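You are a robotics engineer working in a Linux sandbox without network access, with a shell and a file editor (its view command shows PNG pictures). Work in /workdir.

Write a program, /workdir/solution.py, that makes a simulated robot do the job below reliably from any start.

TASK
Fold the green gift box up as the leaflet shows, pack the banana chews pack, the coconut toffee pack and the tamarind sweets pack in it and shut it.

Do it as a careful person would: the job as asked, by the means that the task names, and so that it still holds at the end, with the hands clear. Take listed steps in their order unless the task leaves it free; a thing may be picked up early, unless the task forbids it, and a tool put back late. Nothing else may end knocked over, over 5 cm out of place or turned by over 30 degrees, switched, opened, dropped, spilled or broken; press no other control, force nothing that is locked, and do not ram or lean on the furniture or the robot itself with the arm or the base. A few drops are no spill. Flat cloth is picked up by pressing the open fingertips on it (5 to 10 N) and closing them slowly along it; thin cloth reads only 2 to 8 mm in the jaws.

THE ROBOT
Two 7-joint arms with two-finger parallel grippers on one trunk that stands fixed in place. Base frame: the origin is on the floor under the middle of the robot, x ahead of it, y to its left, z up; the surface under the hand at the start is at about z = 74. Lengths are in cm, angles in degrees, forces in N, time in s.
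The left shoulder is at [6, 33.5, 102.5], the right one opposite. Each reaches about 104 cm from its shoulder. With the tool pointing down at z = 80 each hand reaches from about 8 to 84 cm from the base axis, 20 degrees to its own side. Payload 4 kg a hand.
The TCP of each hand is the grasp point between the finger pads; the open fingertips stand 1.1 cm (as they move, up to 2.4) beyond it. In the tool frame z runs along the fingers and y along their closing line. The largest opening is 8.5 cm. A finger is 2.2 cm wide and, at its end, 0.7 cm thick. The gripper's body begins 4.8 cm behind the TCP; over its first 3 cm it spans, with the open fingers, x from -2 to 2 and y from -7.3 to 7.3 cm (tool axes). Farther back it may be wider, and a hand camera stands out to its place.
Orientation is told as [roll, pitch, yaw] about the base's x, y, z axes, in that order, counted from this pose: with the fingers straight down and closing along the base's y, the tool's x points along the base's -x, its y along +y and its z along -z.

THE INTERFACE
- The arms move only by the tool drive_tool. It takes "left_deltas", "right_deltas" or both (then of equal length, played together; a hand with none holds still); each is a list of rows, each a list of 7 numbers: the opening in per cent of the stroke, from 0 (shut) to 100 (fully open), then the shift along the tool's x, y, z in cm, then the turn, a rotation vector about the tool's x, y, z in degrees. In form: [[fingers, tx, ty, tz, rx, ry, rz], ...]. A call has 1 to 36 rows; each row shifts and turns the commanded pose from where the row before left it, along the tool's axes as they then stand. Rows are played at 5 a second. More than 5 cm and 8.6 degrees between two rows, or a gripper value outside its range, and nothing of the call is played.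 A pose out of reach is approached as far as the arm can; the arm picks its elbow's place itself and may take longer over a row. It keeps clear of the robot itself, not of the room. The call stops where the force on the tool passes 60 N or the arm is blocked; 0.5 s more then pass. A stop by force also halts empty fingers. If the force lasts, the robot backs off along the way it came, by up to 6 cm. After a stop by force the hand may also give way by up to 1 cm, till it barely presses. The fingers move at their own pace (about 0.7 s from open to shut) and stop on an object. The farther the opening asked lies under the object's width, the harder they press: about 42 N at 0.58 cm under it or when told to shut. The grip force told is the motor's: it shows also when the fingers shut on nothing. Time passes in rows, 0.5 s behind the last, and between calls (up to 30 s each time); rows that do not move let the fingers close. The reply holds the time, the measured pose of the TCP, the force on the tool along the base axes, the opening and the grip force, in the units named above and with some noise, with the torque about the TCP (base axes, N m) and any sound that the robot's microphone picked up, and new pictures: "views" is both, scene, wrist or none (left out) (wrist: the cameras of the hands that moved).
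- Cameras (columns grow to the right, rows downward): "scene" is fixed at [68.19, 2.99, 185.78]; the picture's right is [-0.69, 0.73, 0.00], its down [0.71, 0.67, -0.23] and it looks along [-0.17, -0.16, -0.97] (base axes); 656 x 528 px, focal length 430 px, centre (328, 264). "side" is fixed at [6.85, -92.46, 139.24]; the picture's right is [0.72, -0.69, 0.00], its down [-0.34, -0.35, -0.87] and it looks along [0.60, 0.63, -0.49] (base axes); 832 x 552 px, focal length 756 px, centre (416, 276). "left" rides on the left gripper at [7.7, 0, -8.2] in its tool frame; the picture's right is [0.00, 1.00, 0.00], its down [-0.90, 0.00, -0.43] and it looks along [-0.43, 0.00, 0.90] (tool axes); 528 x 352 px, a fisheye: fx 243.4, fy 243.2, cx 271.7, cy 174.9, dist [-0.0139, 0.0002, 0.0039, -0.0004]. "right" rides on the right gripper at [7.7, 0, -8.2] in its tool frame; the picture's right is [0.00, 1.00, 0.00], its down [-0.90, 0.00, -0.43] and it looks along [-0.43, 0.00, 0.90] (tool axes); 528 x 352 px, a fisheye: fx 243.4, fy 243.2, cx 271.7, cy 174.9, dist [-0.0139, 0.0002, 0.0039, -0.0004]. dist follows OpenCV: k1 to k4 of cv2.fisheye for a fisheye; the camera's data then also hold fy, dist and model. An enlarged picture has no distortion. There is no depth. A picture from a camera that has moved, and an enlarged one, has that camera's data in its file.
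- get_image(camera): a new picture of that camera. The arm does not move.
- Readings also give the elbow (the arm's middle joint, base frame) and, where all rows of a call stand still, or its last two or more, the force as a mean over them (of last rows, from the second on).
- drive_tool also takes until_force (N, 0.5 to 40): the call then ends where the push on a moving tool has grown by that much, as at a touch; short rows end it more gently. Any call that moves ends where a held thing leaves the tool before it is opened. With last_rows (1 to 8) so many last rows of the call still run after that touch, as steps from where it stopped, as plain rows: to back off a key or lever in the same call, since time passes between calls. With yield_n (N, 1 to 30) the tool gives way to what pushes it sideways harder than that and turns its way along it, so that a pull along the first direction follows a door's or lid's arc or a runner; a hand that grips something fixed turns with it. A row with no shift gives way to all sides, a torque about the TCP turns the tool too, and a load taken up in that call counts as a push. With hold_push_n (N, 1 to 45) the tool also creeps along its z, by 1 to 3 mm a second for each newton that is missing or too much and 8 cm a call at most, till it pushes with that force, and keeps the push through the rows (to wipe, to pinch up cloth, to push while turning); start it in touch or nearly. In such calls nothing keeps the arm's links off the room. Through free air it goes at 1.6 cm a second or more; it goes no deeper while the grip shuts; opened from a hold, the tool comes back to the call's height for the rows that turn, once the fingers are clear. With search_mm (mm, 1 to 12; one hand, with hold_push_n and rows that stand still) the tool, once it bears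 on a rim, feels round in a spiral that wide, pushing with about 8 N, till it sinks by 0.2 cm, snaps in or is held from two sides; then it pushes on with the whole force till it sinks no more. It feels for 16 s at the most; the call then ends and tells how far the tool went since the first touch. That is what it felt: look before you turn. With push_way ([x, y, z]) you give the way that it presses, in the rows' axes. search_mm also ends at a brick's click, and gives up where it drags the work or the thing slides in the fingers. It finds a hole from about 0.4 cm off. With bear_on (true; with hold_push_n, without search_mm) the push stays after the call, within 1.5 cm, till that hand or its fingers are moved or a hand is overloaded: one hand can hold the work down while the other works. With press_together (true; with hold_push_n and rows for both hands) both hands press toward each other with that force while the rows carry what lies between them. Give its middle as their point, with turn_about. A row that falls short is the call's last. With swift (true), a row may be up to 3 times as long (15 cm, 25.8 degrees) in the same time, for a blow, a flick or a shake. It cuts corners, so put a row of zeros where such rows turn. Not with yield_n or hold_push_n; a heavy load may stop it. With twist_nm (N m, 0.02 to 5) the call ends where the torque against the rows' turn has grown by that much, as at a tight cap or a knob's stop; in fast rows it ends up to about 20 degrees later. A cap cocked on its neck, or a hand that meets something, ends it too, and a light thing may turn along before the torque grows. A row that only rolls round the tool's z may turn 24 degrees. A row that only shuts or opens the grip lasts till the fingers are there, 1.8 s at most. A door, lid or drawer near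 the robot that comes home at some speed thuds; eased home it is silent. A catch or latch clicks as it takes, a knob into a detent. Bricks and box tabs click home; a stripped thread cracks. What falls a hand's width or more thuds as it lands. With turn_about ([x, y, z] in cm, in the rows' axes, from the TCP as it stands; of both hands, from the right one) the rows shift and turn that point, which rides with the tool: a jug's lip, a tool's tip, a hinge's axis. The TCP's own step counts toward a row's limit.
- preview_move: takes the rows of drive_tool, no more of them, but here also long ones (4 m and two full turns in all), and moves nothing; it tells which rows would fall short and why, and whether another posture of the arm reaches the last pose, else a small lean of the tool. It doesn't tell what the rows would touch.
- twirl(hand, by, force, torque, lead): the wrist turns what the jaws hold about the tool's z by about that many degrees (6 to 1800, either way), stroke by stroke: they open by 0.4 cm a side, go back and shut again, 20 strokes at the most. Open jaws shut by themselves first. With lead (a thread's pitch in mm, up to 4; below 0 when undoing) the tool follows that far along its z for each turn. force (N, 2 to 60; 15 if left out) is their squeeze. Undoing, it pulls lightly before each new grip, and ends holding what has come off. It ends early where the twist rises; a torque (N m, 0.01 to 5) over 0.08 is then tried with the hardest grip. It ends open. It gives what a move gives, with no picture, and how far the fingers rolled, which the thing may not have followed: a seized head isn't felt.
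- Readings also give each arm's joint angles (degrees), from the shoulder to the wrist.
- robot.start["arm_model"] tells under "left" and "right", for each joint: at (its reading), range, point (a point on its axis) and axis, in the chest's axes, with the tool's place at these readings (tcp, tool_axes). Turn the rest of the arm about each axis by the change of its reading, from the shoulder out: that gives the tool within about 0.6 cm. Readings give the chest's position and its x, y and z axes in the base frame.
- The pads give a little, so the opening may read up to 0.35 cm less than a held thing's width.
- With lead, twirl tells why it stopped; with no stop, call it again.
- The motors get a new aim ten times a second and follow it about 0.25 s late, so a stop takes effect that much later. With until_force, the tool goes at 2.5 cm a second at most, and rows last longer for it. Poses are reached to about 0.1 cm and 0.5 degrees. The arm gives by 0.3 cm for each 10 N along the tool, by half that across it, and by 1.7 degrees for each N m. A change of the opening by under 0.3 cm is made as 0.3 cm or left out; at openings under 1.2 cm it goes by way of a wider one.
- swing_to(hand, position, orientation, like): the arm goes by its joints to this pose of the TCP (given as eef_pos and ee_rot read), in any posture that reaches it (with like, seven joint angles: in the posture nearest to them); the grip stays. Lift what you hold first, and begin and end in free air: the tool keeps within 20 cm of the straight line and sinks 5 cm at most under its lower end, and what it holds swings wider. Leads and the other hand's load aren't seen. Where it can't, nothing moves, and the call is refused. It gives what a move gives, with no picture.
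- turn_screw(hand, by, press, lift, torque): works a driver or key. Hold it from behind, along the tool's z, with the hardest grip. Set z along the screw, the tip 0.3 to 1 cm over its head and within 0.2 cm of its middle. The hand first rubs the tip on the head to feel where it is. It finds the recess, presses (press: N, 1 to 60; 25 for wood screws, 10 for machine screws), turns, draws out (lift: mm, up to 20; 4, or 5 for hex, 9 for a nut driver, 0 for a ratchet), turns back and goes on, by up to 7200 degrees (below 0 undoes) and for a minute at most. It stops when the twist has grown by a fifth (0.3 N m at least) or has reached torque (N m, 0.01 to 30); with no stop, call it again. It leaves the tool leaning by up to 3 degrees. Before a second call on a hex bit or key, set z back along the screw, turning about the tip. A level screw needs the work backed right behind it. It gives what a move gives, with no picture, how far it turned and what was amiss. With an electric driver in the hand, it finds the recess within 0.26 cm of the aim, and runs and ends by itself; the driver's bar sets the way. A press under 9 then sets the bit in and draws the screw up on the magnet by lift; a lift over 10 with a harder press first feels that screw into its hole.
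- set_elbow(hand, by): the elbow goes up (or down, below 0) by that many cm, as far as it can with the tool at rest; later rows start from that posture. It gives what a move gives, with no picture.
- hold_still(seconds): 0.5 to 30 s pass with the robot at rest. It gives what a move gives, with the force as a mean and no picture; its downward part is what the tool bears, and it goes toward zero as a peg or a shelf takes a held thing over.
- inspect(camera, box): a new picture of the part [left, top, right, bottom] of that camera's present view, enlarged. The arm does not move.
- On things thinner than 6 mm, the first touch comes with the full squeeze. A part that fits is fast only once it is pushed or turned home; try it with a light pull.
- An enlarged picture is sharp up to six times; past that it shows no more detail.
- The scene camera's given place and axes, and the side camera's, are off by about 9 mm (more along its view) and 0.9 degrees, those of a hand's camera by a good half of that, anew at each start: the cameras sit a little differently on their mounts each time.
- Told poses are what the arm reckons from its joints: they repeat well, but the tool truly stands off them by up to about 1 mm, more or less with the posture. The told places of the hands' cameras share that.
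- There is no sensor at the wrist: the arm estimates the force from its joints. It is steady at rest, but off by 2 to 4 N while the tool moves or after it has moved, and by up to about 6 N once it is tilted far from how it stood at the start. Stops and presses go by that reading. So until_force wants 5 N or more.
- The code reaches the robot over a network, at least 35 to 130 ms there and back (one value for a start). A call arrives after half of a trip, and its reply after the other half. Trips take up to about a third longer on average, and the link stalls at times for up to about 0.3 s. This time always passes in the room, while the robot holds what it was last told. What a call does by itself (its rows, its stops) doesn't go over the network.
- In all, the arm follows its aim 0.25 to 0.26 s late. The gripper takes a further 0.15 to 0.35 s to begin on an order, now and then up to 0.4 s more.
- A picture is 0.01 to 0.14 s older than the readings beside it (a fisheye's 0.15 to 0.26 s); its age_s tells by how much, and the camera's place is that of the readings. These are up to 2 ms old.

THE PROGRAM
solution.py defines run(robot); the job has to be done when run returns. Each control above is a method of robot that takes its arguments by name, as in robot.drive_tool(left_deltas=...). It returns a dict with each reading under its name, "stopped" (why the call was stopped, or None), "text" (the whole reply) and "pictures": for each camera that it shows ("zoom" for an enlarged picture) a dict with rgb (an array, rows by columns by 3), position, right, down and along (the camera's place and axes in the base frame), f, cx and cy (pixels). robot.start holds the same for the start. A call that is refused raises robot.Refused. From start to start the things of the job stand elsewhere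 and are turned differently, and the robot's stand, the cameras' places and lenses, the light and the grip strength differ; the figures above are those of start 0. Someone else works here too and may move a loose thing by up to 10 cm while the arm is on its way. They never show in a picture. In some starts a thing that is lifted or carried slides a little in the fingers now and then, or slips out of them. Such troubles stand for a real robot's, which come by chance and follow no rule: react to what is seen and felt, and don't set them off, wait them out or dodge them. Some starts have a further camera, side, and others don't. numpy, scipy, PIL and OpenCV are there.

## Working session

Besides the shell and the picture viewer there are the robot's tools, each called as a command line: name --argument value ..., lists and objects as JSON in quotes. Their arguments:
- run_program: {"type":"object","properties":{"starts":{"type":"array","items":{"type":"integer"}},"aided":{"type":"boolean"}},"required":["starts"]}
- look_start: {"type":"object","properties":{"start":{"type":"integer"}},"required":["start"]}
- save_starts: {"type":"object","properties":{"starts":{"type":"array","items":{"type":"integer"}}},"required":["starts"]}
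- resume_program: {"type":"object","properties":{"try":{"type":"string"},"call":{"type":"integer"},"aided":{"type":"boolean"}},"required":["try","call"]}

Start 0 reads:
time: 0.0
left_eef_pos: [52.41, 14.21, 97.39]
left_ee_rot: [0.0, 0.0, 0.0]
left_contact_force: [0.0, 0.0, 0.0]
left_torque: [0.0, 0.0, 0.0]
left_gripper_width: 8.51
left_grip_force: 0.1
left_joint angles: [1.1, 33.9, -35.5, 80.0, 19.9, 72.5, 142.0]
left_elbow: [29.2, 33.22, 137.58]
right_eef_pos: [43.34, -15.47, 108.11]
right_ee_rot: [0.0, -0.1, 0.0]
right_contact_force: [0.0, 0.0, 0.0]
right_torque: [0.0, 0.0, 0.0]
right_gripper_width: 8.51
right_grip_force: 0.1
right_joint angles: [-9.8, 20.4, -50.3, 82.7, 15.6, 84.1, 139.8]
right_elbow: [19.8, -36.21, 142.1]
chest position: [-0.0, 0.01, 102.47]
chest axes: [[1.0, -0.0004, 0.0], [0.0004, 1.0, 0.0], [0.0, 0.0, 1.0]]
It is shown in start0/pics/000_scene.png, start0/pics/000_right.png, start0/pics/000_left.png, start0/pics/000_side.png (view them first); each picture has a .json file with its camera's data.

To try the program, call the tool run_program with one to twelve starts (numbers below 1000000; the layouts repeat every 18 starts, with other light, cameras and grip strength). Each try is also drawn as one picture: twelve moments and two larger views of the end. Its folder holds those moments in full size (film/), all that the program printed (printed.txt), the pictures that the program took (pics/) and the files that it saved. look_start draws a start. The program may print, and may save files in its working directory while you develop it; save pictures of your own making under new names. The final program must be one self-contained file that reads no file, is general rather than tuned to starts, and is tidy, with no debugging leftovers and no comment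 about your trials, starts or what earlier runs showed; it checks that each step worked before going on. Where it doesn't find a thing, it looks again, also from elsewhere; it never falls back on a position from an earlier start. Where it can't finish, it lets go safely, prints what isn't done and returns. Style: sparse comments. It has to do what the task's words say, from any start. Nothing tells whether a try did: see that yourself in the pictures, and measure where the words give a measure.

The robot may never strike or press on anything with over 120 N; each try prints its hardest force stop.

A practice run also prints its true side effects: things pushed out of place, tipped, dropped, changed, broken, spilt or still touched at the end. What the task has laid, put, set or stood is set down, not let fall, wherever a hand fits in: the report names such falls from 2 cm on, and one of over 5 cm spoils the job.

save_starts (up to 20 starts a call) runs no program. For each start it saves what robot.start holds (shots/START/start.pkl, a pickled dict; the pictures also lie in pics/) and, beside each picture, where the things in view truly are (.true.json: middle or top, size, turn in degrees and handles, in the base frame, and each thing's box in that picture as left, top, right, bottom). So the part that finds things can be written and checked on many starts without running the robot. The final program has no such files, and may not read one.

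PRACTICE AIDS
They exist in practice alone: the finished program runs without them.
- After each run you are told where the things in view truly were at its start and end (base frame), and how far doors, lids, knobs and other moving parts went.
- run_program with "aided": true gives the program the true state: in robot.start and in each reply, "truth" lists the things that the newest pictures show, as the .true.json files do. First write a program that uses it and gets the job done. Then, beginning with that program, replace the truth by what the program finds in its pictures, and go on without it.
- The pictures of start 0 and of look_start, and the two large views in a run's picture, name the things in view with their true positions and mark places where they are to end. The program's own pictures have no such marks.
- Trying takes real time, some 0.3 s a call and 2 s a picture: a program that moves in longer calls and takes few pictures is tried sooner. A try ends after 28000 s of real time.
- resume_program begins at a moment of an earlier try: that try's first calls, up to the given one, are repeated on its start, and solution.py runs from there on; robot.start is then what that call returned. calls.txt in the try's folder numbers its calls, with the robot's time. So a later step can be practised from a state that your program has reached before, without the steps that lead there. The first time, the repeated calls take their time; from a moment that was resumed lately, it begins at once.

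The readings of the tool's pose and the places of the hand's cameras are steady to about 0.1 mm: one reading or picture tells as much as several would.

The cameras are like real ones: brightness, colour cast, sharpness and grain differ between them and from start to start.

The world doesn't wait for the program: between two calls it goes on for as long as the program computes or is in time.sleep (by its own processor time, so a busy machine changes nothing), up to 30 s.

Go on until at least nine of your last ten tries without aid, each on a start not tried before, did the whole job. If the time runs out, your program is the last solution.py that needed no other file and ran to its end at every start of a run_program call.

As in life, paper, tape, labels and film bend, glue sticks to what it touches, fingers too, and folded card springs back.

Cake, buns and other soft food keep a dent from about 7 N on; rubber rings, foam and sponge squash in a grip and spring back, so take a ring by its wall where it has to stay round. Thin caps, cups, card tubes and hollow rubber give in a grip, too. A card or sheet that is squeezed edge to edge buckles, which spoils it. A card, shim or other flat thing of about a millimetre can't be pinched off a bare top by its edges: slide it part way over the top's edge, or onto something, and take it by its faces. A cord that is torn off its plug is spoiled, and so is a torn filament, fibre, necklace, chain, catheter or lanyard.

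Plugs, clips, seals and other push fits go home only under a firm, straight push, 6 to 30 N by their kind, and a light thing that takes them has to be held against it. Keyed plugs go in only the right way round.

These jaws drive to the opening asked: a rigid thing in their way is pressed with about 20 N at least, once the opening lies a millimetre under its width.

```bash
cd /workdir; ls -laR . | head -60; cat start0/pics/*.json; nproc; free -g; python3 -V
```

```text
.:
total 16
drwxr-xr-x  4 agent agent 4096 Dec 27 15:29 .
drwxr-xr-x 22 root  root  4096 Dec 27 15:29 ..
drwxr-xr-x  2 agent agent 4096 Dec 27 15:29 pics
drwxr-xr-x  3 agent agent 4096 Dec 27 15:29 start0

./pics:
total 8
drwxr-xr-x 2 agent agent 4096 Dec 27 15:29 .
drwxr-xr-x 4 agent agent 4096 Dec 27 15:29 ..

./start0:
total 12
drwxr-xr-x 3 agent agent 4096 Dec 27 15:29 .
drwxr-xr-x 4 agent agent 4096 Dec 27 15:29 ..
drwxr-xr-x 2 agent agent 4096 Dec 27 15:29 pics

./start0/pics:
total 1656
drwxr-xr-x 2 agent agent   4096 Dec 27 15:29 .
drwxr-xr-x 3 agent agent   4096 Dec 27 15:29 ..
-rw-r--r-- 1 agent agent    271 Jan  1  1970 000_left.json
-rw-r--r-- 1 agent agent 255561 Jan  1  1970 000_left.png
-rw-r--r-- 1 agent agent    273 Jan  1  1970 000_right.json
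-rw-r--r-- 1 agent agent 265140 Jan  1  1970 000_right.png
-rw-r--r-- 1 agent agent    195 Jan  1  1970 000_scene.json
-rw-r--r-- 1 agent agent 520646 Jan  1  1970 000_scene.png
-rw-r--r-- 1 agent agent    196 Jan  1  1970 000_side.json
-rw-r--r-- 1 agent agent 620928 Jan  1  1970 000_side.png
{"position": [44.71, 14.14, 105.51], "right": [0.0016, 1.0, -0.0009], "down": [0.9027, -0.001, 0.4303], "along": [0.4303, -0.0016, -0.9027], "f": 243.4, "cx": 271.7, "cy": 174.9, "fy": 243.2, "dist": [-0.0139, 0.0002, 0.0039, -0.0004], "model": "fisheye", "age_s": 0.241}{"position": [35.55, -15.48, 116.23], "right": [0.0008, 1.0, -0.0011], "down": [0.9021, -0.0002, 0.4316], "along": [0.4316, -0.0013, -0.9021], "f": 243.4, "cx": 271.7, "cy": 174.9, "fy": 243.2, "dist": [-0.0139, 0.0002, 0.0039, -0.0004], "model": "fisheye", "age_s": 0.237}{"position": [68.19, 2.99, 185.78], "right": [-0.6861, 0.7275, 0.0], "down": [0.7074, 0.6671, -0.2334], "along": [-0.1698, -0.1601, -0.9724], "f": 429.5, "cx": 328.0, "cy": 264.0, "age_s": 0.116}{"position": [6.85, -92.46, 139.24], "right": [0.7238, -0.6901, 0.0], "down": [-0.3367, -0.3532, -0.8729], "along": [0.6023, 0.6317, -0.4879], "f": 756.1, "cx": 416.0, "cy": 276.0, "age_s": 0.121}2
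               total        used        free      shared  buff/cache   available
Mem:               3           0           3           0           0           3
Swap:              0           0           0
Python 3.13.15
```

View /workdir/start0/pics/000_scene.png

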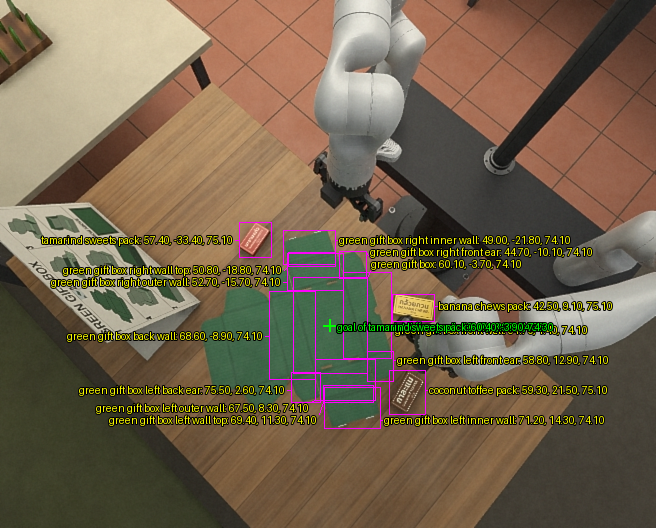

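View /workdir/start0/pics/000_right.png

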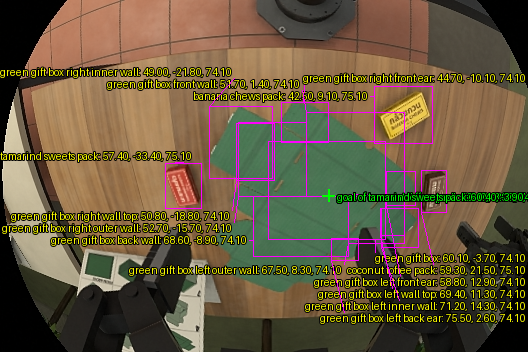

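View /workdir/start0/pics/000_left.png

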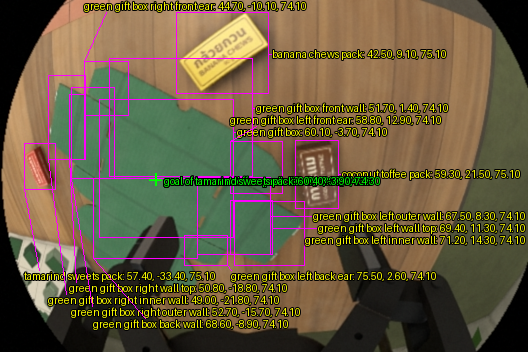

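View /workdir/start0/pics/000_side.png

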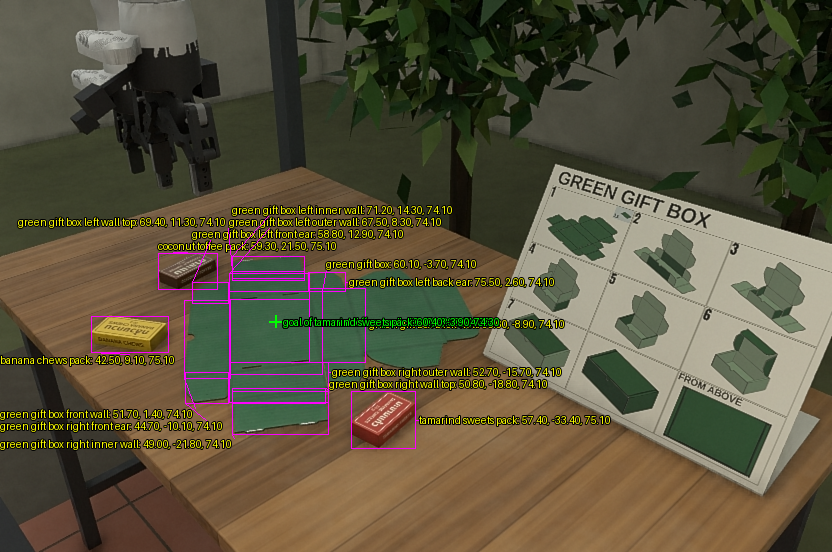

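save_starts --starts '[0,1,2,3,4,5,6,7,8,9,10,11,12,13,14,15,16,17]'

```text
shots/0: start.pkl, pics/000_scene.true.json, pics/000_right.true.json, pics/000_left.true.json, pics/000_side.true.json
shots/1: start.pkl, pics/000_scene.true.json, pics/000_right.true.json, pics/000_left.true.json, pics/000_side.true.json
shots/2: start.pkl, pics/000_scene.true.json, pics/000_right.true.json, pics/000_left.true.json, pics/000_side.true.json
shots/3: start.pkl, pics/000_scene.true.json, pics/000_right.true.json, pics/000_left.true.json, pics/000_side.true.json
shots/4: start.pkl, pics/000_scene.true.json, pics/000_right.true.json, pics/000_left.true.json, pics/000_side.true.json
shots/5: start.pkl, pics/000_scene.true.json, pics/000_right.true.json, pics/000_left.true.json, pics/000_side.true.json
shots/6: start.pkl, pics/000_scene.true.json, pics/000_right.true.json, pics/000_left.true.json, pics/000_side.true.json
shots/7: start.pkl, pics/000_scene.true.json, pics/000_right.true.json, pics/000_left.true.json, pics/000_side.true.json
shots/8: start.pkl, pics/000_scene.true.json, pics/000_right.true.json, pics/000_left.true.json, pics/000_side.true.json
shots/9: start.pkl, pics/000_scene.true.json, pics/000_right.true.json, pics/000_left.true.json, pics/000_side.true.json
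shots/10: start.pkl, pics/000_scene.true.json, pics/000_right.true.json, pics/000_left.true.json, pics/000_side.true.json
shots/11: start.pkl, pics/000_scene.true.json, pics/000_right.true.json, pics/000_left.true.json, pics/000_side.true.json
shots/12: start.pkl, pics/000_scene.true.json, pics/000_right.true.json, pics/000_left.true.json, pics/000_side.true.json
shots/13: start.pkl, pics/000_scene.true.json, pics/000_right.true.json, pics/000_left.true.json, pics/000_side.true.json
shots/14: start.pkl, pics/000_scene.true.json, pics/000_right.true.json, pics/000_left.true.json, pics/000_side.true.json
shots/15: start.pkl, pics/000_scene.true.json, pics/000_right.true.json, pics/000_left.true.json, pics/000_side.true.json
shots/16: start.pkl, pics/000_scene.true.json, pics/000_right.true.json, pics/000_left.true.json, pics/000_side.true.json
shots/17: start.pkl, pics/000_scene.true.json, pics/000_right.true.json, pics/000_left.true.json, pics/000_side.true.json
```

```bash
cd /workdir; ls shots/0 shots/0/pics; cat shots/0/pics/000_scene.true.json; echo; python3 -c "
import pickle
d=pickle.load(open('shots/0/start.pkl','rb'))
for k,v in d.items():
    if k=='pictures':
        for c,p in v.items(): print(c,{a:(b if a!='rgb' else b.shape) for a,b in p.items()})
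    else: print(k,':',v)
"; pip list 2>/dev/null
```

```text
shots/0:
pics
start.pkl

shots/0/pics:
000_left.json
000_left.png
000_left.true.json
000_right.json
000_right.png
000_right.true.json
000_scene.json
000_scene.png
000_scene.true.json
000_side.json
000_side.png
000_side.true.json
{"time_s": 0.0, "things": [{"name": "green gift box", "centre": [60.1, -3.7, 74.1], "size": [21.6, 13.3, 0.3], "yaw": -122.0, "tilt": 0, "foot_top_z": [74.0, 74.3], "box": [293, 277, 367, 373]}, {"name": "banana chews pack", "centre": [42.5, 9.1, 75.1], "size": [10.0, 5.0, 2.2], "yaw": 123.0, "tilt": 0, "foot_top_z": [74.0, 76.2], "box": [392, 294, 434, 321]}, {"name": "green gift box inside", "top": [60.4, -3.9, 74.3], "size": [17.2, 10.6], "yaw": -122.0}, {"name": "coconut toffee pack", "centre": [59.3, 21.5, 75.1], "size": [9.0, 4.8, 2.2], "yaw": -168.0, "tilt": 0, "foot_top_z": [74.0, 76.2], "box": [389, 370, 425, 414]}, {"name": "tamarind sweets pack", "centre": [57.4, -33.4, 75.1], "size": [8.0, 4.6, 2.2], "yaw": -169.0, "tilt": 0, "foot_top_z": [74.0, 76.2], "box": [239, 222, 271, 257]}, {"name": "green gift box left front ear", "centre": [58.8, 12.9, 74.1], "handles": [[60.5, 14.8, 74.1]], "moves": "turns", "axis": [0.85, -0.52, 0.0], "pivot": [57.1, 10.4, 74.1], "now": -0.0, "shut_open": [90.0, 0.0], "box": [367, 351, 393, 381]}, {"name": "green gift box front wall", "centre": [51.7, 1.4, 74.1], "moves": "turns", "axis": [0.52, 0.85, 0.0], "pivot": [54.4, -0.3, 74.1], "now": 0.0, "shut_open": [90.0, 0.0], "box": [343, 272, 391, 358]}, {"name": "green gift box left outer wall", "centre": [67.5, 8.3, 74.1], "moves": "turns", "axis": [0.85, -0.52, 0.0], "pivot": [65.8, 5.5, 74.1], "now": 0.0, "shut_open": [90.0, 0.0], "box": [315, 359, 375, 400]}, {"name": "green gift box left wall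 top", "centre": [69.4, 11.3, 74.1], "moves": "turns", "axis": [0.85, -0.52, 0.0], "pivot": [69.2, 11.0, 74.1], "now": 0.0, "shut_open": [90.0, 0.0], "box": [323, 385, 373, 402]}, {"name": "green gift box left inner wall", "centre": [71.2, 14.3, 74.1], "handles": [[72.5, 16.4, 74.1]], "moves": "turns", "axis": [0.85, -0.52, 0.0], "pivot": [69.5, 11.6, 74.1], "now": 0.0, "shut_open": [90.0, 0.0], "box": [324, 387, 380, 428]}, {"name": "green gift box right front ear", "centre": [44.7, -10.1, 74.1], "handles": [[43.8, -12.4, 74.1]], "moves": "turns", "axis": [-0.85, 0.52, 0.0], "pivot": [46.1, -7.5, 74.1], "now": -0.0, "shut_open": [90.0, 0.0], "box": [339, 251, 366, 278]}, {"name": "green gift box left back ear", "centre": [75.5, 2.6, 74.1], "handles": [[76.4, 4.9, 74.1]], "moves": "turns", "axis": [0.85, -0.52, 0.0], "pivot": [74.1, 0.0, 74.1], "now": 0.0, "shut_open": [90.0, 0.0], "box": [291, 372, 320, 402]}, {"name": "green gift box right wall top", "centre": [50.8, -18.8, 74.1], "moves": "turns", "axis": [-0.85, 0.52, 0.0], "pivot": [51.0, -18.5, 74.1], "now": 0.0, "shut_open": [90.0, 0.0], "box": [288, 252, 335, 266]}, {"name": "green gift box right inner wall", "centre": [49.0, -21.8, 74.1], "handles": [[47.7, -23.9, 74.1]], "moves": "turns", "axis": [-0.85, 0.52, 0.0], "pivot": [50.7, -19.1, 74.1], "now": 0.0, "shut_open": [90.0, 0.0], "box": [283, 230, 335, 264]}, {"name": "green gift box right outer wall", "centre": [52.7, -15.7, 74.1], "moves": "turns", "axis": [-0.85, 0.52, 0.0], "pivot": [54.4, -13.0, 74.1], "now": 0.0, "shut_open": [90.0, 0.0], "box": [287, 253, 343, 290]}, {"name": "green gift box back wall", "centre": [68.6, -8.9, 74.1], "moves": "turns", "axis": [-0.52, -0.85, 0.0], "pivot": [65.8, -7.2, 74.1], "now": -0.0, "shut_open": [90.0, 0.0], "box":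 [269, 291, 315, 379]}]}
stopped : None
text : time: 0.0
left_eef_pos: [52.41, 14.21, 97.39]
left_ee_rot: [0.0, 0.0, 0.0]
left_contact_force: [0.0, 0.0, 0.0]
left_torque: [0.0, 0.0, 0.0]
left_gripper_width: 8.51
left_grip_force: 0.1
left_joint angles: [1.1, 33.9, -35.5, 80.0, 19.9, 72.5, 142.0]
left_elbow: [29.2, 33.22, 137.58]
right_eef_pos: [43.34, -15.47, 108.11]
right_ee_rot: [0.0, -0.1, 0.0]
right_contact_force: [0.0, 0.0, 0.0]
right_torque: [0.0, 0.0, 0.0]
right_gripper_width: 8.51
right_grip_force: 0.1
right_joint angles: [-9.8, 20.4, -50.3, 82.7, 15.6, 84.1, 139.8]
right_elbow: [19.8, -36.21, 142.1]
chest position: [-0.0, 0.01, 102.47]
chest axes: [[1.0, -0.0004, 0.0], [0.0004, 1.0, 0.0], [0.0, 0.0, 1.0]]
time : 0.0
left_eef_pos : [52.41, 14.21, 97.39]
left_ee_rot : [0.0, 0.0, 0.0]
left_contact_force : [0.0, 0.0, 0.0]
left_torque : [0.0, 0.0, 0.0]
left_gripper_width : 8.51
left_grip_force : 0.1
left_joint angles : [1.1, 33.9, -35.5, 80.0, 19.9, 72.5, 142.0]
left_elbow : [29.2, 33.22, 137.58]
right_eef_pos : [43.34, -15.47, 108.11]
right_ee_rot : [0.0, -0.1, 0.0]
right_contact_force : [0.0, 0.0, 0.0]
right_torque : [0.0, 0.0, 0.0]
right_gripper_width : 8.51
right_grip_force : 0.1
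right_joint angles : [-9.8, 20.4, -50.3, 82.7, 15.6, 84.1, 139.8]
right_elbow : [19.8, -36.21, 142.1]
chest position : [-0.0, 0.01, 102.47]
chest axes : [[1.0, -0.0004, 0.0], [0.0004, 1.0, 0.0], [0.0, 0.0, 1.0]]
scene {'position': array([ 68.19,   2.99, 185.78]), 'right': array([-0.6861,  0.7275,  0.    ]), 'down': array([ 0.7074,  0.6671, -0.2334]), 'along': array([-0.1698, -0.1601, -0.9724]), 'f': 429.5, 'cx': 328.0, 'cy': 264.0, 'age_s': 0.116, 'rgb': (528, 656, 3)}
right {'position': array([ 35.55, -15.48, 116.23]), 'right': array([ 8.0e-04,  1.0e+00, -1.1e-03]), 'down': array([ 9.021e-01, -2.000e-04,  4.316e-01]), 'along': array([ 0.4316, -0.0013, -0.9021]), 'f': 243.4, 'cx': 271.7, 'cy': 174.9, 'fy': 243.2, 'dist': array([-0.0139,  0.0002,  0.0039, -0.0004]), 'model': 'fisheye', 'age_s': 0.237, 'rgb': (352, 528, 3)}
left {'position': array([ 44.71,  14.14, 105.51]), 'right': array([ 1.6e-03,  1.0e+00, -9.0e-04]), 'down': array([ 0.9027, -0.001 ,  0.4303]), 'along': array([ 0.4303, -0.0016, -0.9027]), 'f': 243.4, 'cx': 271.7, 'cy': 174.9, 'fy': 243.2, 'dist': array([-0.0139,  0.0002,  0.0039, -0.0004]), 'model': 'fisheye', 'age_s': 0.241, 'rgb': (352, 528, 3)}
side {'position': array([  6.85, -92.46, 139.24]), 'right': array([ 0.7238, -0.6901,  0.    ]), 'down': array([-0.3367, -0.3532, -0.8729]), 'along': array([ 0.6023,  0.6317, -0.4879]), 'f': 756.1, 'cx': 416.0, 'cy': 276.0, 'age_s': 0.121, 'rgb': (552, 832, 3)}
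arm_model : {'left': {'at': [1.09, 33.86, -35.54, 79.98, 19.86, 72.46, 142.03], 'range': [[-175.0, 175.0], [-126.0, 126.0], [-175.0, 175.0], [2.0, 145.0], [-175.0, 175.0], [-117.0, 117.0], [-175.0, 175.0]], 'point': [[6.0, 33.0, -12.84], [6.01, 33.54, 0.0], [17.74, 33.95, 17.47], [29.14, 33.22, 35.15], [44.49, 20.47, 29.06], [52.43, 14.24, 25.86], [52.42, 14.23, 9.12]], 'axis': [[0.0, 0.0, -1.0], [0.019, 0.9998, 0.0], [0.557, -0.0106, 0.8304], [0.4981, 0.8044, -0.3238], [0.7514, -0.5868, -0.3019], [0.6155, 0.7882, 0.0], [-0.0004, 0.0003, -1.0]], 'slides': [False, False, False, False, False, False, False], 'tcp': [52.41, 14.24, -5.09], 'tool_axes': [[-1.0, 0.0004, 0.0004], [0.0004, 1.0, 0.0003], [-0.0004, 0.0003, -1.0]]}, 'right': {'at': [-9.84, 20.36, -50.27, 82.74, 15.63, 84.1, 139.77], 'range': [[-175.0, 175.0], [-126.0, 126.0], [-175.0, 175.0], [2.0, 145.0], [-175.0, 175.0], [-117.0, 117.0], [-175.0, 175.0]], 'point': [[6.0, -33.0, -12.84], [5.91, -33.53, 0.0], [13.01, -35.41, 19.72], [19.84, -36.18, 39.62], [35.28, -22.3, 37.66], [43.32, -15.48, 36.58], [43.32, -15.47, 19.83]], 'axis': [[0.0, 0.0, 1.0], [0.1708, 0.9853, 0.0], [-0.3428, 0.0594, -0.9375], [-0.6012, 0.753, 0.2675], [-0.7594, -0.6426, 0.1021], [-0.646, 0.7633, -0.0005], [-0.0009, -0.0001, 1.0]], 'slides': [False, False, False, False, False, False, False], 'tcp': [43.33, -15.47, 5.63], 'tool_axes': [[-1.0, -0.0002, -0.0009], [-0.0002, 1.0, 0.0001], [0.0009, 0.0001, -1.0]]}}
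```

```bash
cd /workdir; python3 -c "
import numpy, scipy, cv2, PIL; print(numpy.__version__, scipy.__version__, cv2.__version__, PIL.__version__)
try:
    import matplotlib; print('mpl')
except Exception as e: print(e)
try:
    import mujoco; print('mj')
except Exception as e: print(e)
"
python3 -c "
import json,pickle,glob
for s in range(18):
    d=pickle.load(open(f'shots/{s}/start.pkl','rb'))
    T={}
    for f in glob.glob(f'shots/{s}/pics/*.true.json'):
        for t in json.load(open(f))['things']: T[t['name']]=t
    print(s, list(d['pictures']), d['left_eef_pos'], d['right_eef_pos'], d['chest position'])
    for n,t in T.items():
        if 'size' in t: print('   ',n,t.get('centre',t.get('top')),t['size'],t['yaw'])
    print('   ',len(T))
"
```

```text
2.3.5 1.16.1 4.12.0 12.3.0
No module named 'matplotlib'
mj
0 ['scene', 'right', 'left', 'side'] [52.41, 14.21, 97.39] [43.34, -15.47, 108.11] [-0.0, 0.01, 102.47]
    green gift box [60.1, -3.7, 74.1] [21.6, 13.3, 0.3] -122.0
    banana chews pack [42.5, 9.1, 75.1] [10.0, 5.0, 2.2] 123.0
    green gift box inside [60.4, -3.9, 74.3] [17.2, 10.6] -122.0
    coconut toffee pack [59.3, 21.5, 75.1] [9.0, 4.8, 2.2] -168.0
    tamarind sweets pack [57.4, -33.4, 75.1] [8.0, 4.6, 2.2] -169.0
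    16
1 ['scene', 'right', 'left', 'side'] [46.43, 28.31, 101.09] [53.5, -9.42, 99.65] [0.0, -0.0, 102.47]
    green gift box [43.2, 10.0, 74.1] [21.6, 13.3, 0.3] -98.0
    banana chews pack [37.1, 46.8, 75.1] [10.0, 5.0, 2.2] 105.0
    green gift box inside [43.6, 9.9, 74.3] [17.2, 10.6] -98.0
    coconut toffee pack [64.1, 25.0, 75.1] [9.0, 4.8, 2.2] 10.0
    tamarind sweets pack [50.2, -31.1, 75.1] [8.0, 4.6, 2.2] -107.0
    16
2 ['scene', 'right', 'left', 'side'] [50.98, 18.85, 103.82] [48.62, -24.33, 102.04] [-0.02, 0.0, 102.49]
    green gift box [51.1, -7.1, 74.1] [21.6, 13.3, 0.3] -58.0
    banana chews pack [39.6, 31.8, 75.1] [10.0, 5.0, 2.2] -110.0
    green gift box inside [51.4, -6.8, 74.3] [17.2, 10.6] -58.0
    coconut toffee pack [55.1, 26.9, 75.1] [9.0, 4.8, 2.2] 166.0
    tamarind sweets pack [50.9, -33.8, 75.1] [8.0, 4.6, 2.2] -104.0
    16
3 ['scene', 'right', 'left', 'side'] [45.71, 46.82, 104.04] [37.58, 1.3, 101.49] [-0.01, 0.0, 102.47]
    green gift box [46.9, 12.5, 74.1] [21.6, 13.3, 0.3] -109.0
    banana chews pack [39.3, 41.0, 75.1] [10.0, 5.0, 2.2] -31.0
    green gift box inside [47.2, 12.3, 74.3] [17.2, 10.6] -109.0
    coconut toffee pack [51.3, 49.0, 75.1] [9.0, 4.8, 2.2] 54.0
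    tamarind sweets pack [41.3, -27.9, 75.1] [8.0, 4.6, 2.2] -39.0
    16
4 ['scene', 'right', 'left', 'side'] [49.41, 38.61, 103.56] [45.69, -4.9, 99.63] [0.0, 0.01, 102.47]
    green gift box [60.7, 11.5, 74.1] [21.6, 13.3, 0.3] -179.0
    banana chews pack [34.7, 39.5, 75.1] [10.0, 5.0, 2.2] 175.0
    green gift box inside [60.7, 11.1, 74.3] [17.2, 10.6] -179.0
    coconut toffee pack [57.5, 31.1, 75.1] [9.0, 4.8, 2.2] -47.0
    tamarind sweets pack [44.5, -27.9, 75.1] [8.0, 4.6, 2.2] 177.0
    16
5 ['scene', 'right', 'left', 'side'] [45.99, 28.98, 101.71] [45.61, -5.84, 100.54] [-0.0, -0.0, 102.48]
    green gift box [45.5, 7.4, 74.1] [21.6, 13.3, 0.3] -119.0
    banana chews pack [41.1, 36.0, 75.1] [10.0, 5.0, 2.2] -31.0
    green gift box inside [45.8, 7.2, 74.3] [17.2, 10.6] -119.0
    coconut toffee pack [62.6, 28.9, 75.1] [9.0, 4.8, 2.2] -41.0
    tamarind sweets pack [44.5, -29.0, 75.1] [8.0, 4.6, 2.2] -115.0
    16
6 ['scene', 'right', 'left', 'side'] [51.74, 16.71, 103.17] [48.1, -25.36, 107.61] [-0.01, 0.0, 102.48]
    green gift box [52.9, -6.1, 74.1] [21.6, 13.3, 0.3] -68.0
    banana chews pack [85.6, 28.4, 75.1] [10.0, 5.0, 2.2] -44.0
    green gift box inside [53.2, -5.9, 74.3] [17.2, 10.6] -68.0
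    coconut toffee pack [67.6, 26.4, 75.1] [9.0, 4.8, 2.2] -129.0
    tamarind sweets pack [65.1, -38.9, 75.1] [8.0, 4.6, 2.2] -15.0
    16
7 ['scene', 'right', 'left', 'side'] [53.07, 22.33, 99.44] [44.28, -12.07, 104.97] [0.0, 0.01, 102.48]
    green gift box [45.3, -4.9, 74.1] [21.6, 13.3, 0.3] -76.0
    banana chews pack [33.2, 40.1, 75.1] [10.0, 5.0, 2.2] 146.0
    green gift box inside [45.7, -4.8, 74.3] [17.2, 10.6] -76.0
    coconut toffee pack [58.6, 24.6, 75.1] [9.0, 4.8, 2.2] -17.0
    tamarind sweets pack [30.0, -29.8, 75.1] [8.0, 4.6, 2.2] -51.0
    16
8 ['scene', 'right', 'left', 'side'] [52.08, 15.54, 103.24] [47.82, -25.79, 101.63] [0.01, 0.01, 102.48]
    green gift box [41.0, -9.8, 74.1] [21.6, 13.3, 0.3] -67.0
    banana chews pack [42.9, 15.8, 75.1] [10.0, 5.0, 2.2] -153.0
    green gift box inside [41.4, -9.6, 74.3] [17.2, 10.6] -67.0
    coconut toffee pack [40.7, 29.7, 75.1] [9.0, 4.8, 2.2] -75.0
    tamarind sweets pack [37.8, -41.0, 75.1] [8.0, 4.6, 2.2] 134.0
    16
9 ['scene', 'right', 'left', 'side'] [51.69, 37.0, 106.07] [45.44, -6.97, 106.44] [0.01, -0.0, 102.48]
    green gift box [59.1, 1.0, 74.1] [21.6, 13.3, 0.3] 63.0
    banana chews pack [34.4, 37.1, 75.1] [10.0, 5.0, 2.2] -4.0
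    green gift box inside [58.7, 1.2, 74.3] [17.2, 10.6] 63.0
    coconut toffee pack [64.7, 40.5, 75.1] [9.0, 4.8, 2.2] 149.0
    tamarind sweets pack [43.5, -29.9, 75.1] [8.0, 4.6, 2.2] 164.0
    16
10 ['scene', 'right', 'left', 'side'] [54.84, 30.4, 97.52] [52.58, -13.56, 100.94] [0.0, -0.0, 102.48]
    green gift box [54.3, -1.7, 74.1] [21.6, 13.3, 0.3] -64.0
    banana chews pack [43.7, 37.8, 75.1] [10.0, 5.0, 2.2] -18.0
    green gift box inside [54.6, -1.5, 74.3] [17.2, 10.6] -64.0
    coconut toffee pack [60.4, 30.8, 75.1] [9.0, 4.8, 2.2] 94.0
    tamarind sweets pack [56.9, -35.1, 75.1] [8.0, 4.6, 2.2] -130.0
    16
11 ['scene', 'right', 'left', 'side'] [47.05, 27.21, 104.2] [52.8, -12.79, 98.64] [0.01, -0.01, 102.49]
    green gift box [38.7, -5.4, 74.1] [21.6, 13.3, 0.3] -61.0
    banana chews pack [39.4, 36.7, 75.1] [10.0, 5.0, 2.2] -71.0
    green gift box inside [39.0, -5.2, 74.3] [17.2, 10.6] -61.0
    coconut toffee pack [54.7, 29.1, 75.1] [9.0, 4.8, 2.2] 88.0
    tamarind sweets pack [33.3, -32.9, 75.1] [8.0, 4.6, 2.2] 151.0
    16
12 ['scene', 'right', 'left', 'side'] [53.5, 25.6, 97.88] [47.77, -26.02, 108.17] [0.01, -0.03, 102.48]
    green gift box [48.5, -6.4, 74.1] [21.6, 13.3, 0.3] 150.0
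    banana chews pack [36.1, 22.0, 75.1] [10.0, 5.0, 2.2] 22.0
    green gift box inside [48.3, -6.7, 74.3] [17.2, 10.6] 150.0
    coconut toffee pack [54.2, 37.4, 75.1] [9.0, 4.8, 2.2] 18.0
    tamarind sweets pack [49.3, -42.4, 75.1] [8.0, 4.6, 2.2] -149.0
    16
13 ['scene', 'right', 'left', 'side'] [50.37, 29.95, 106.39] [43.66, -14.37, 106.58] [0.0, -0.0, 102.47]
    green gift box [59.4, 6.3, 74.1] [21.6, 13.3, 0.3] -167.0
    banana chews pack [48.5, 34.7, 75.1] [10.0, 5.0, 2.2] 81.0
    green gift box inside [59.5, 5.9, 74.3] [17.2, 10.6] -167.0
    coconut toffee pack [63.2, 29.0, 75.1] [9.0, 4.8, 2.2] -90.0
    tamarind sweets pack [42.9, -30.5, 75.1] [8.0, 4.6, 2.2] -167.0
    16
14 ['scene', 'right', 'left', 'side'] [52.32, 14.68, 100.05] [41.5, -19.78, 107.78] [0.0, -0.01, 102.49]
    green gift box [57.8, -11.0, 74.1] [21.6, 13.3, 0.3] -91.0
    banana chews pack [46.4, 11.7, 75.1] [10.0, 5.0, 2.2] 180.0
    green gift box inside [58.2, -11.0, 74.3] [17.2, 10.6] -91.0
    coconut toffee pack [33.2, 26.9, 75.1] [9.0, 4.8, 2.2] -94.0
    tamarind sweets pack [51.6, -45.1, 75.1] [8.0, 4.6, 2.2] 2.0
    16
15 ['scene', 'right', 'left', 'side'] [52.46, 14.09, 99.37] [48.72, -24.03, 102.16] [0.01, 0.01, 102.48]
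    green gift box [55.8, -4.1, 74.1] [21.6, 13.3, 0.3] -83.0
    banana chews pack [51.6, 26.6, 75.1] [10.0, 5.0, 2.2] -165.0
    green gift box inside [56.2, -4.0, 74.3] [17.2, 10.6] -83.0
    coconut toffee pack [67.8, 18.0, 75.1] [9.0, 4.8, 2.2] 160.0
    tamarind sweets pack [41.0, -54.3, 75.1] [8.0, 4.6, 2.2] -26.0
    16
16 ['scene', 'right', 'left', 'side'] [42.63, 17.16, 107.48] [43.83, -13.63, 107.78] [0.02, -0.01, 102.49]
    green gift box [52.9, -4.0, 74.1] [21.6, 13.3, 0.3] -69.0
    banana chews pack [44.2, 39.0, 75.1] [10.0, 5.0, 2.2] -81.0
    green gift box inside [53.2, -3.9, 74.3] [17.2, 10.6] -69.0
    coconut toffee pack [56.3, 27.6, 75.1] [9.0, 4.8, 2.2] 3.0
    tamarind sweets pack [40.9, -32.8, 75.1] [8.0, 4.6, 2.2] -10.0
    16
17 ['scene', 'right', 'left', 'side'] [50.14, 37.68, 107.51] [53.69, -7.85, 100.54] [-0.0, -0.0, 102.48]
    green gift box [42.8, 3.1, 74.1] [21.6, 13.3, 0.3] -76.0
    banana chews pack [38.4, 38.4, 75.1] [10.0, 5.0, 2.2] -168.0
    green gift box inside [43.2, 3.2, 74.3] [17.2, 10.6] -76.0
    coconut toffee pack [55.9, 38.5, 75.1] [9.0, 4.8, 2.2] -173.0
    tamarind sweets pack [52.0, -31.2, 75.1] [8.0, 4.6, 2.2] -71.0
    16
```

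```bash
cd /workdir; mkdir -p tmp; python3 -c "
import cv2,numpy as np
ims=[cv2.imread(f'shots/{s}/pics/000_scene.png') for s in range(18)]
print([i.shape for i in ims])
ims=[cv2.resize(i,(656,528)) for i in ims]
for k in range(3):
    a=np.vstack([np.hstack(ims[6*k:6*k+3]),np.hstack(ims[6*k+3:6*k+6])])
    cv2.imwrite(f'tmp/scenes{k}.png',a)
i=cv2.imread('shots/0/pics/000_side.png')
cv2.imwrite('tmp/leaf.png',cv2.resize(i[150:510,470:832],None,fx=3.5,fy=3.5,interpolation=cv2.INTER_CUBIC))
"
```

```text
[(528, 656, 3), (528, 656, 3), (528, 656, 3), (528, 656, 3), (528, 656, 3), (528, 656, 3), (528, 656, 3), (528, 656, 3), (528, 656, 3), (528, 656, 3), (528, 656, 3), (528, 656, 3), (528, 656, 3), (528, 656, 3), (528, 656, 3), (528, 656, 3), (528, 656, 3), (528, 656, 3)]
```

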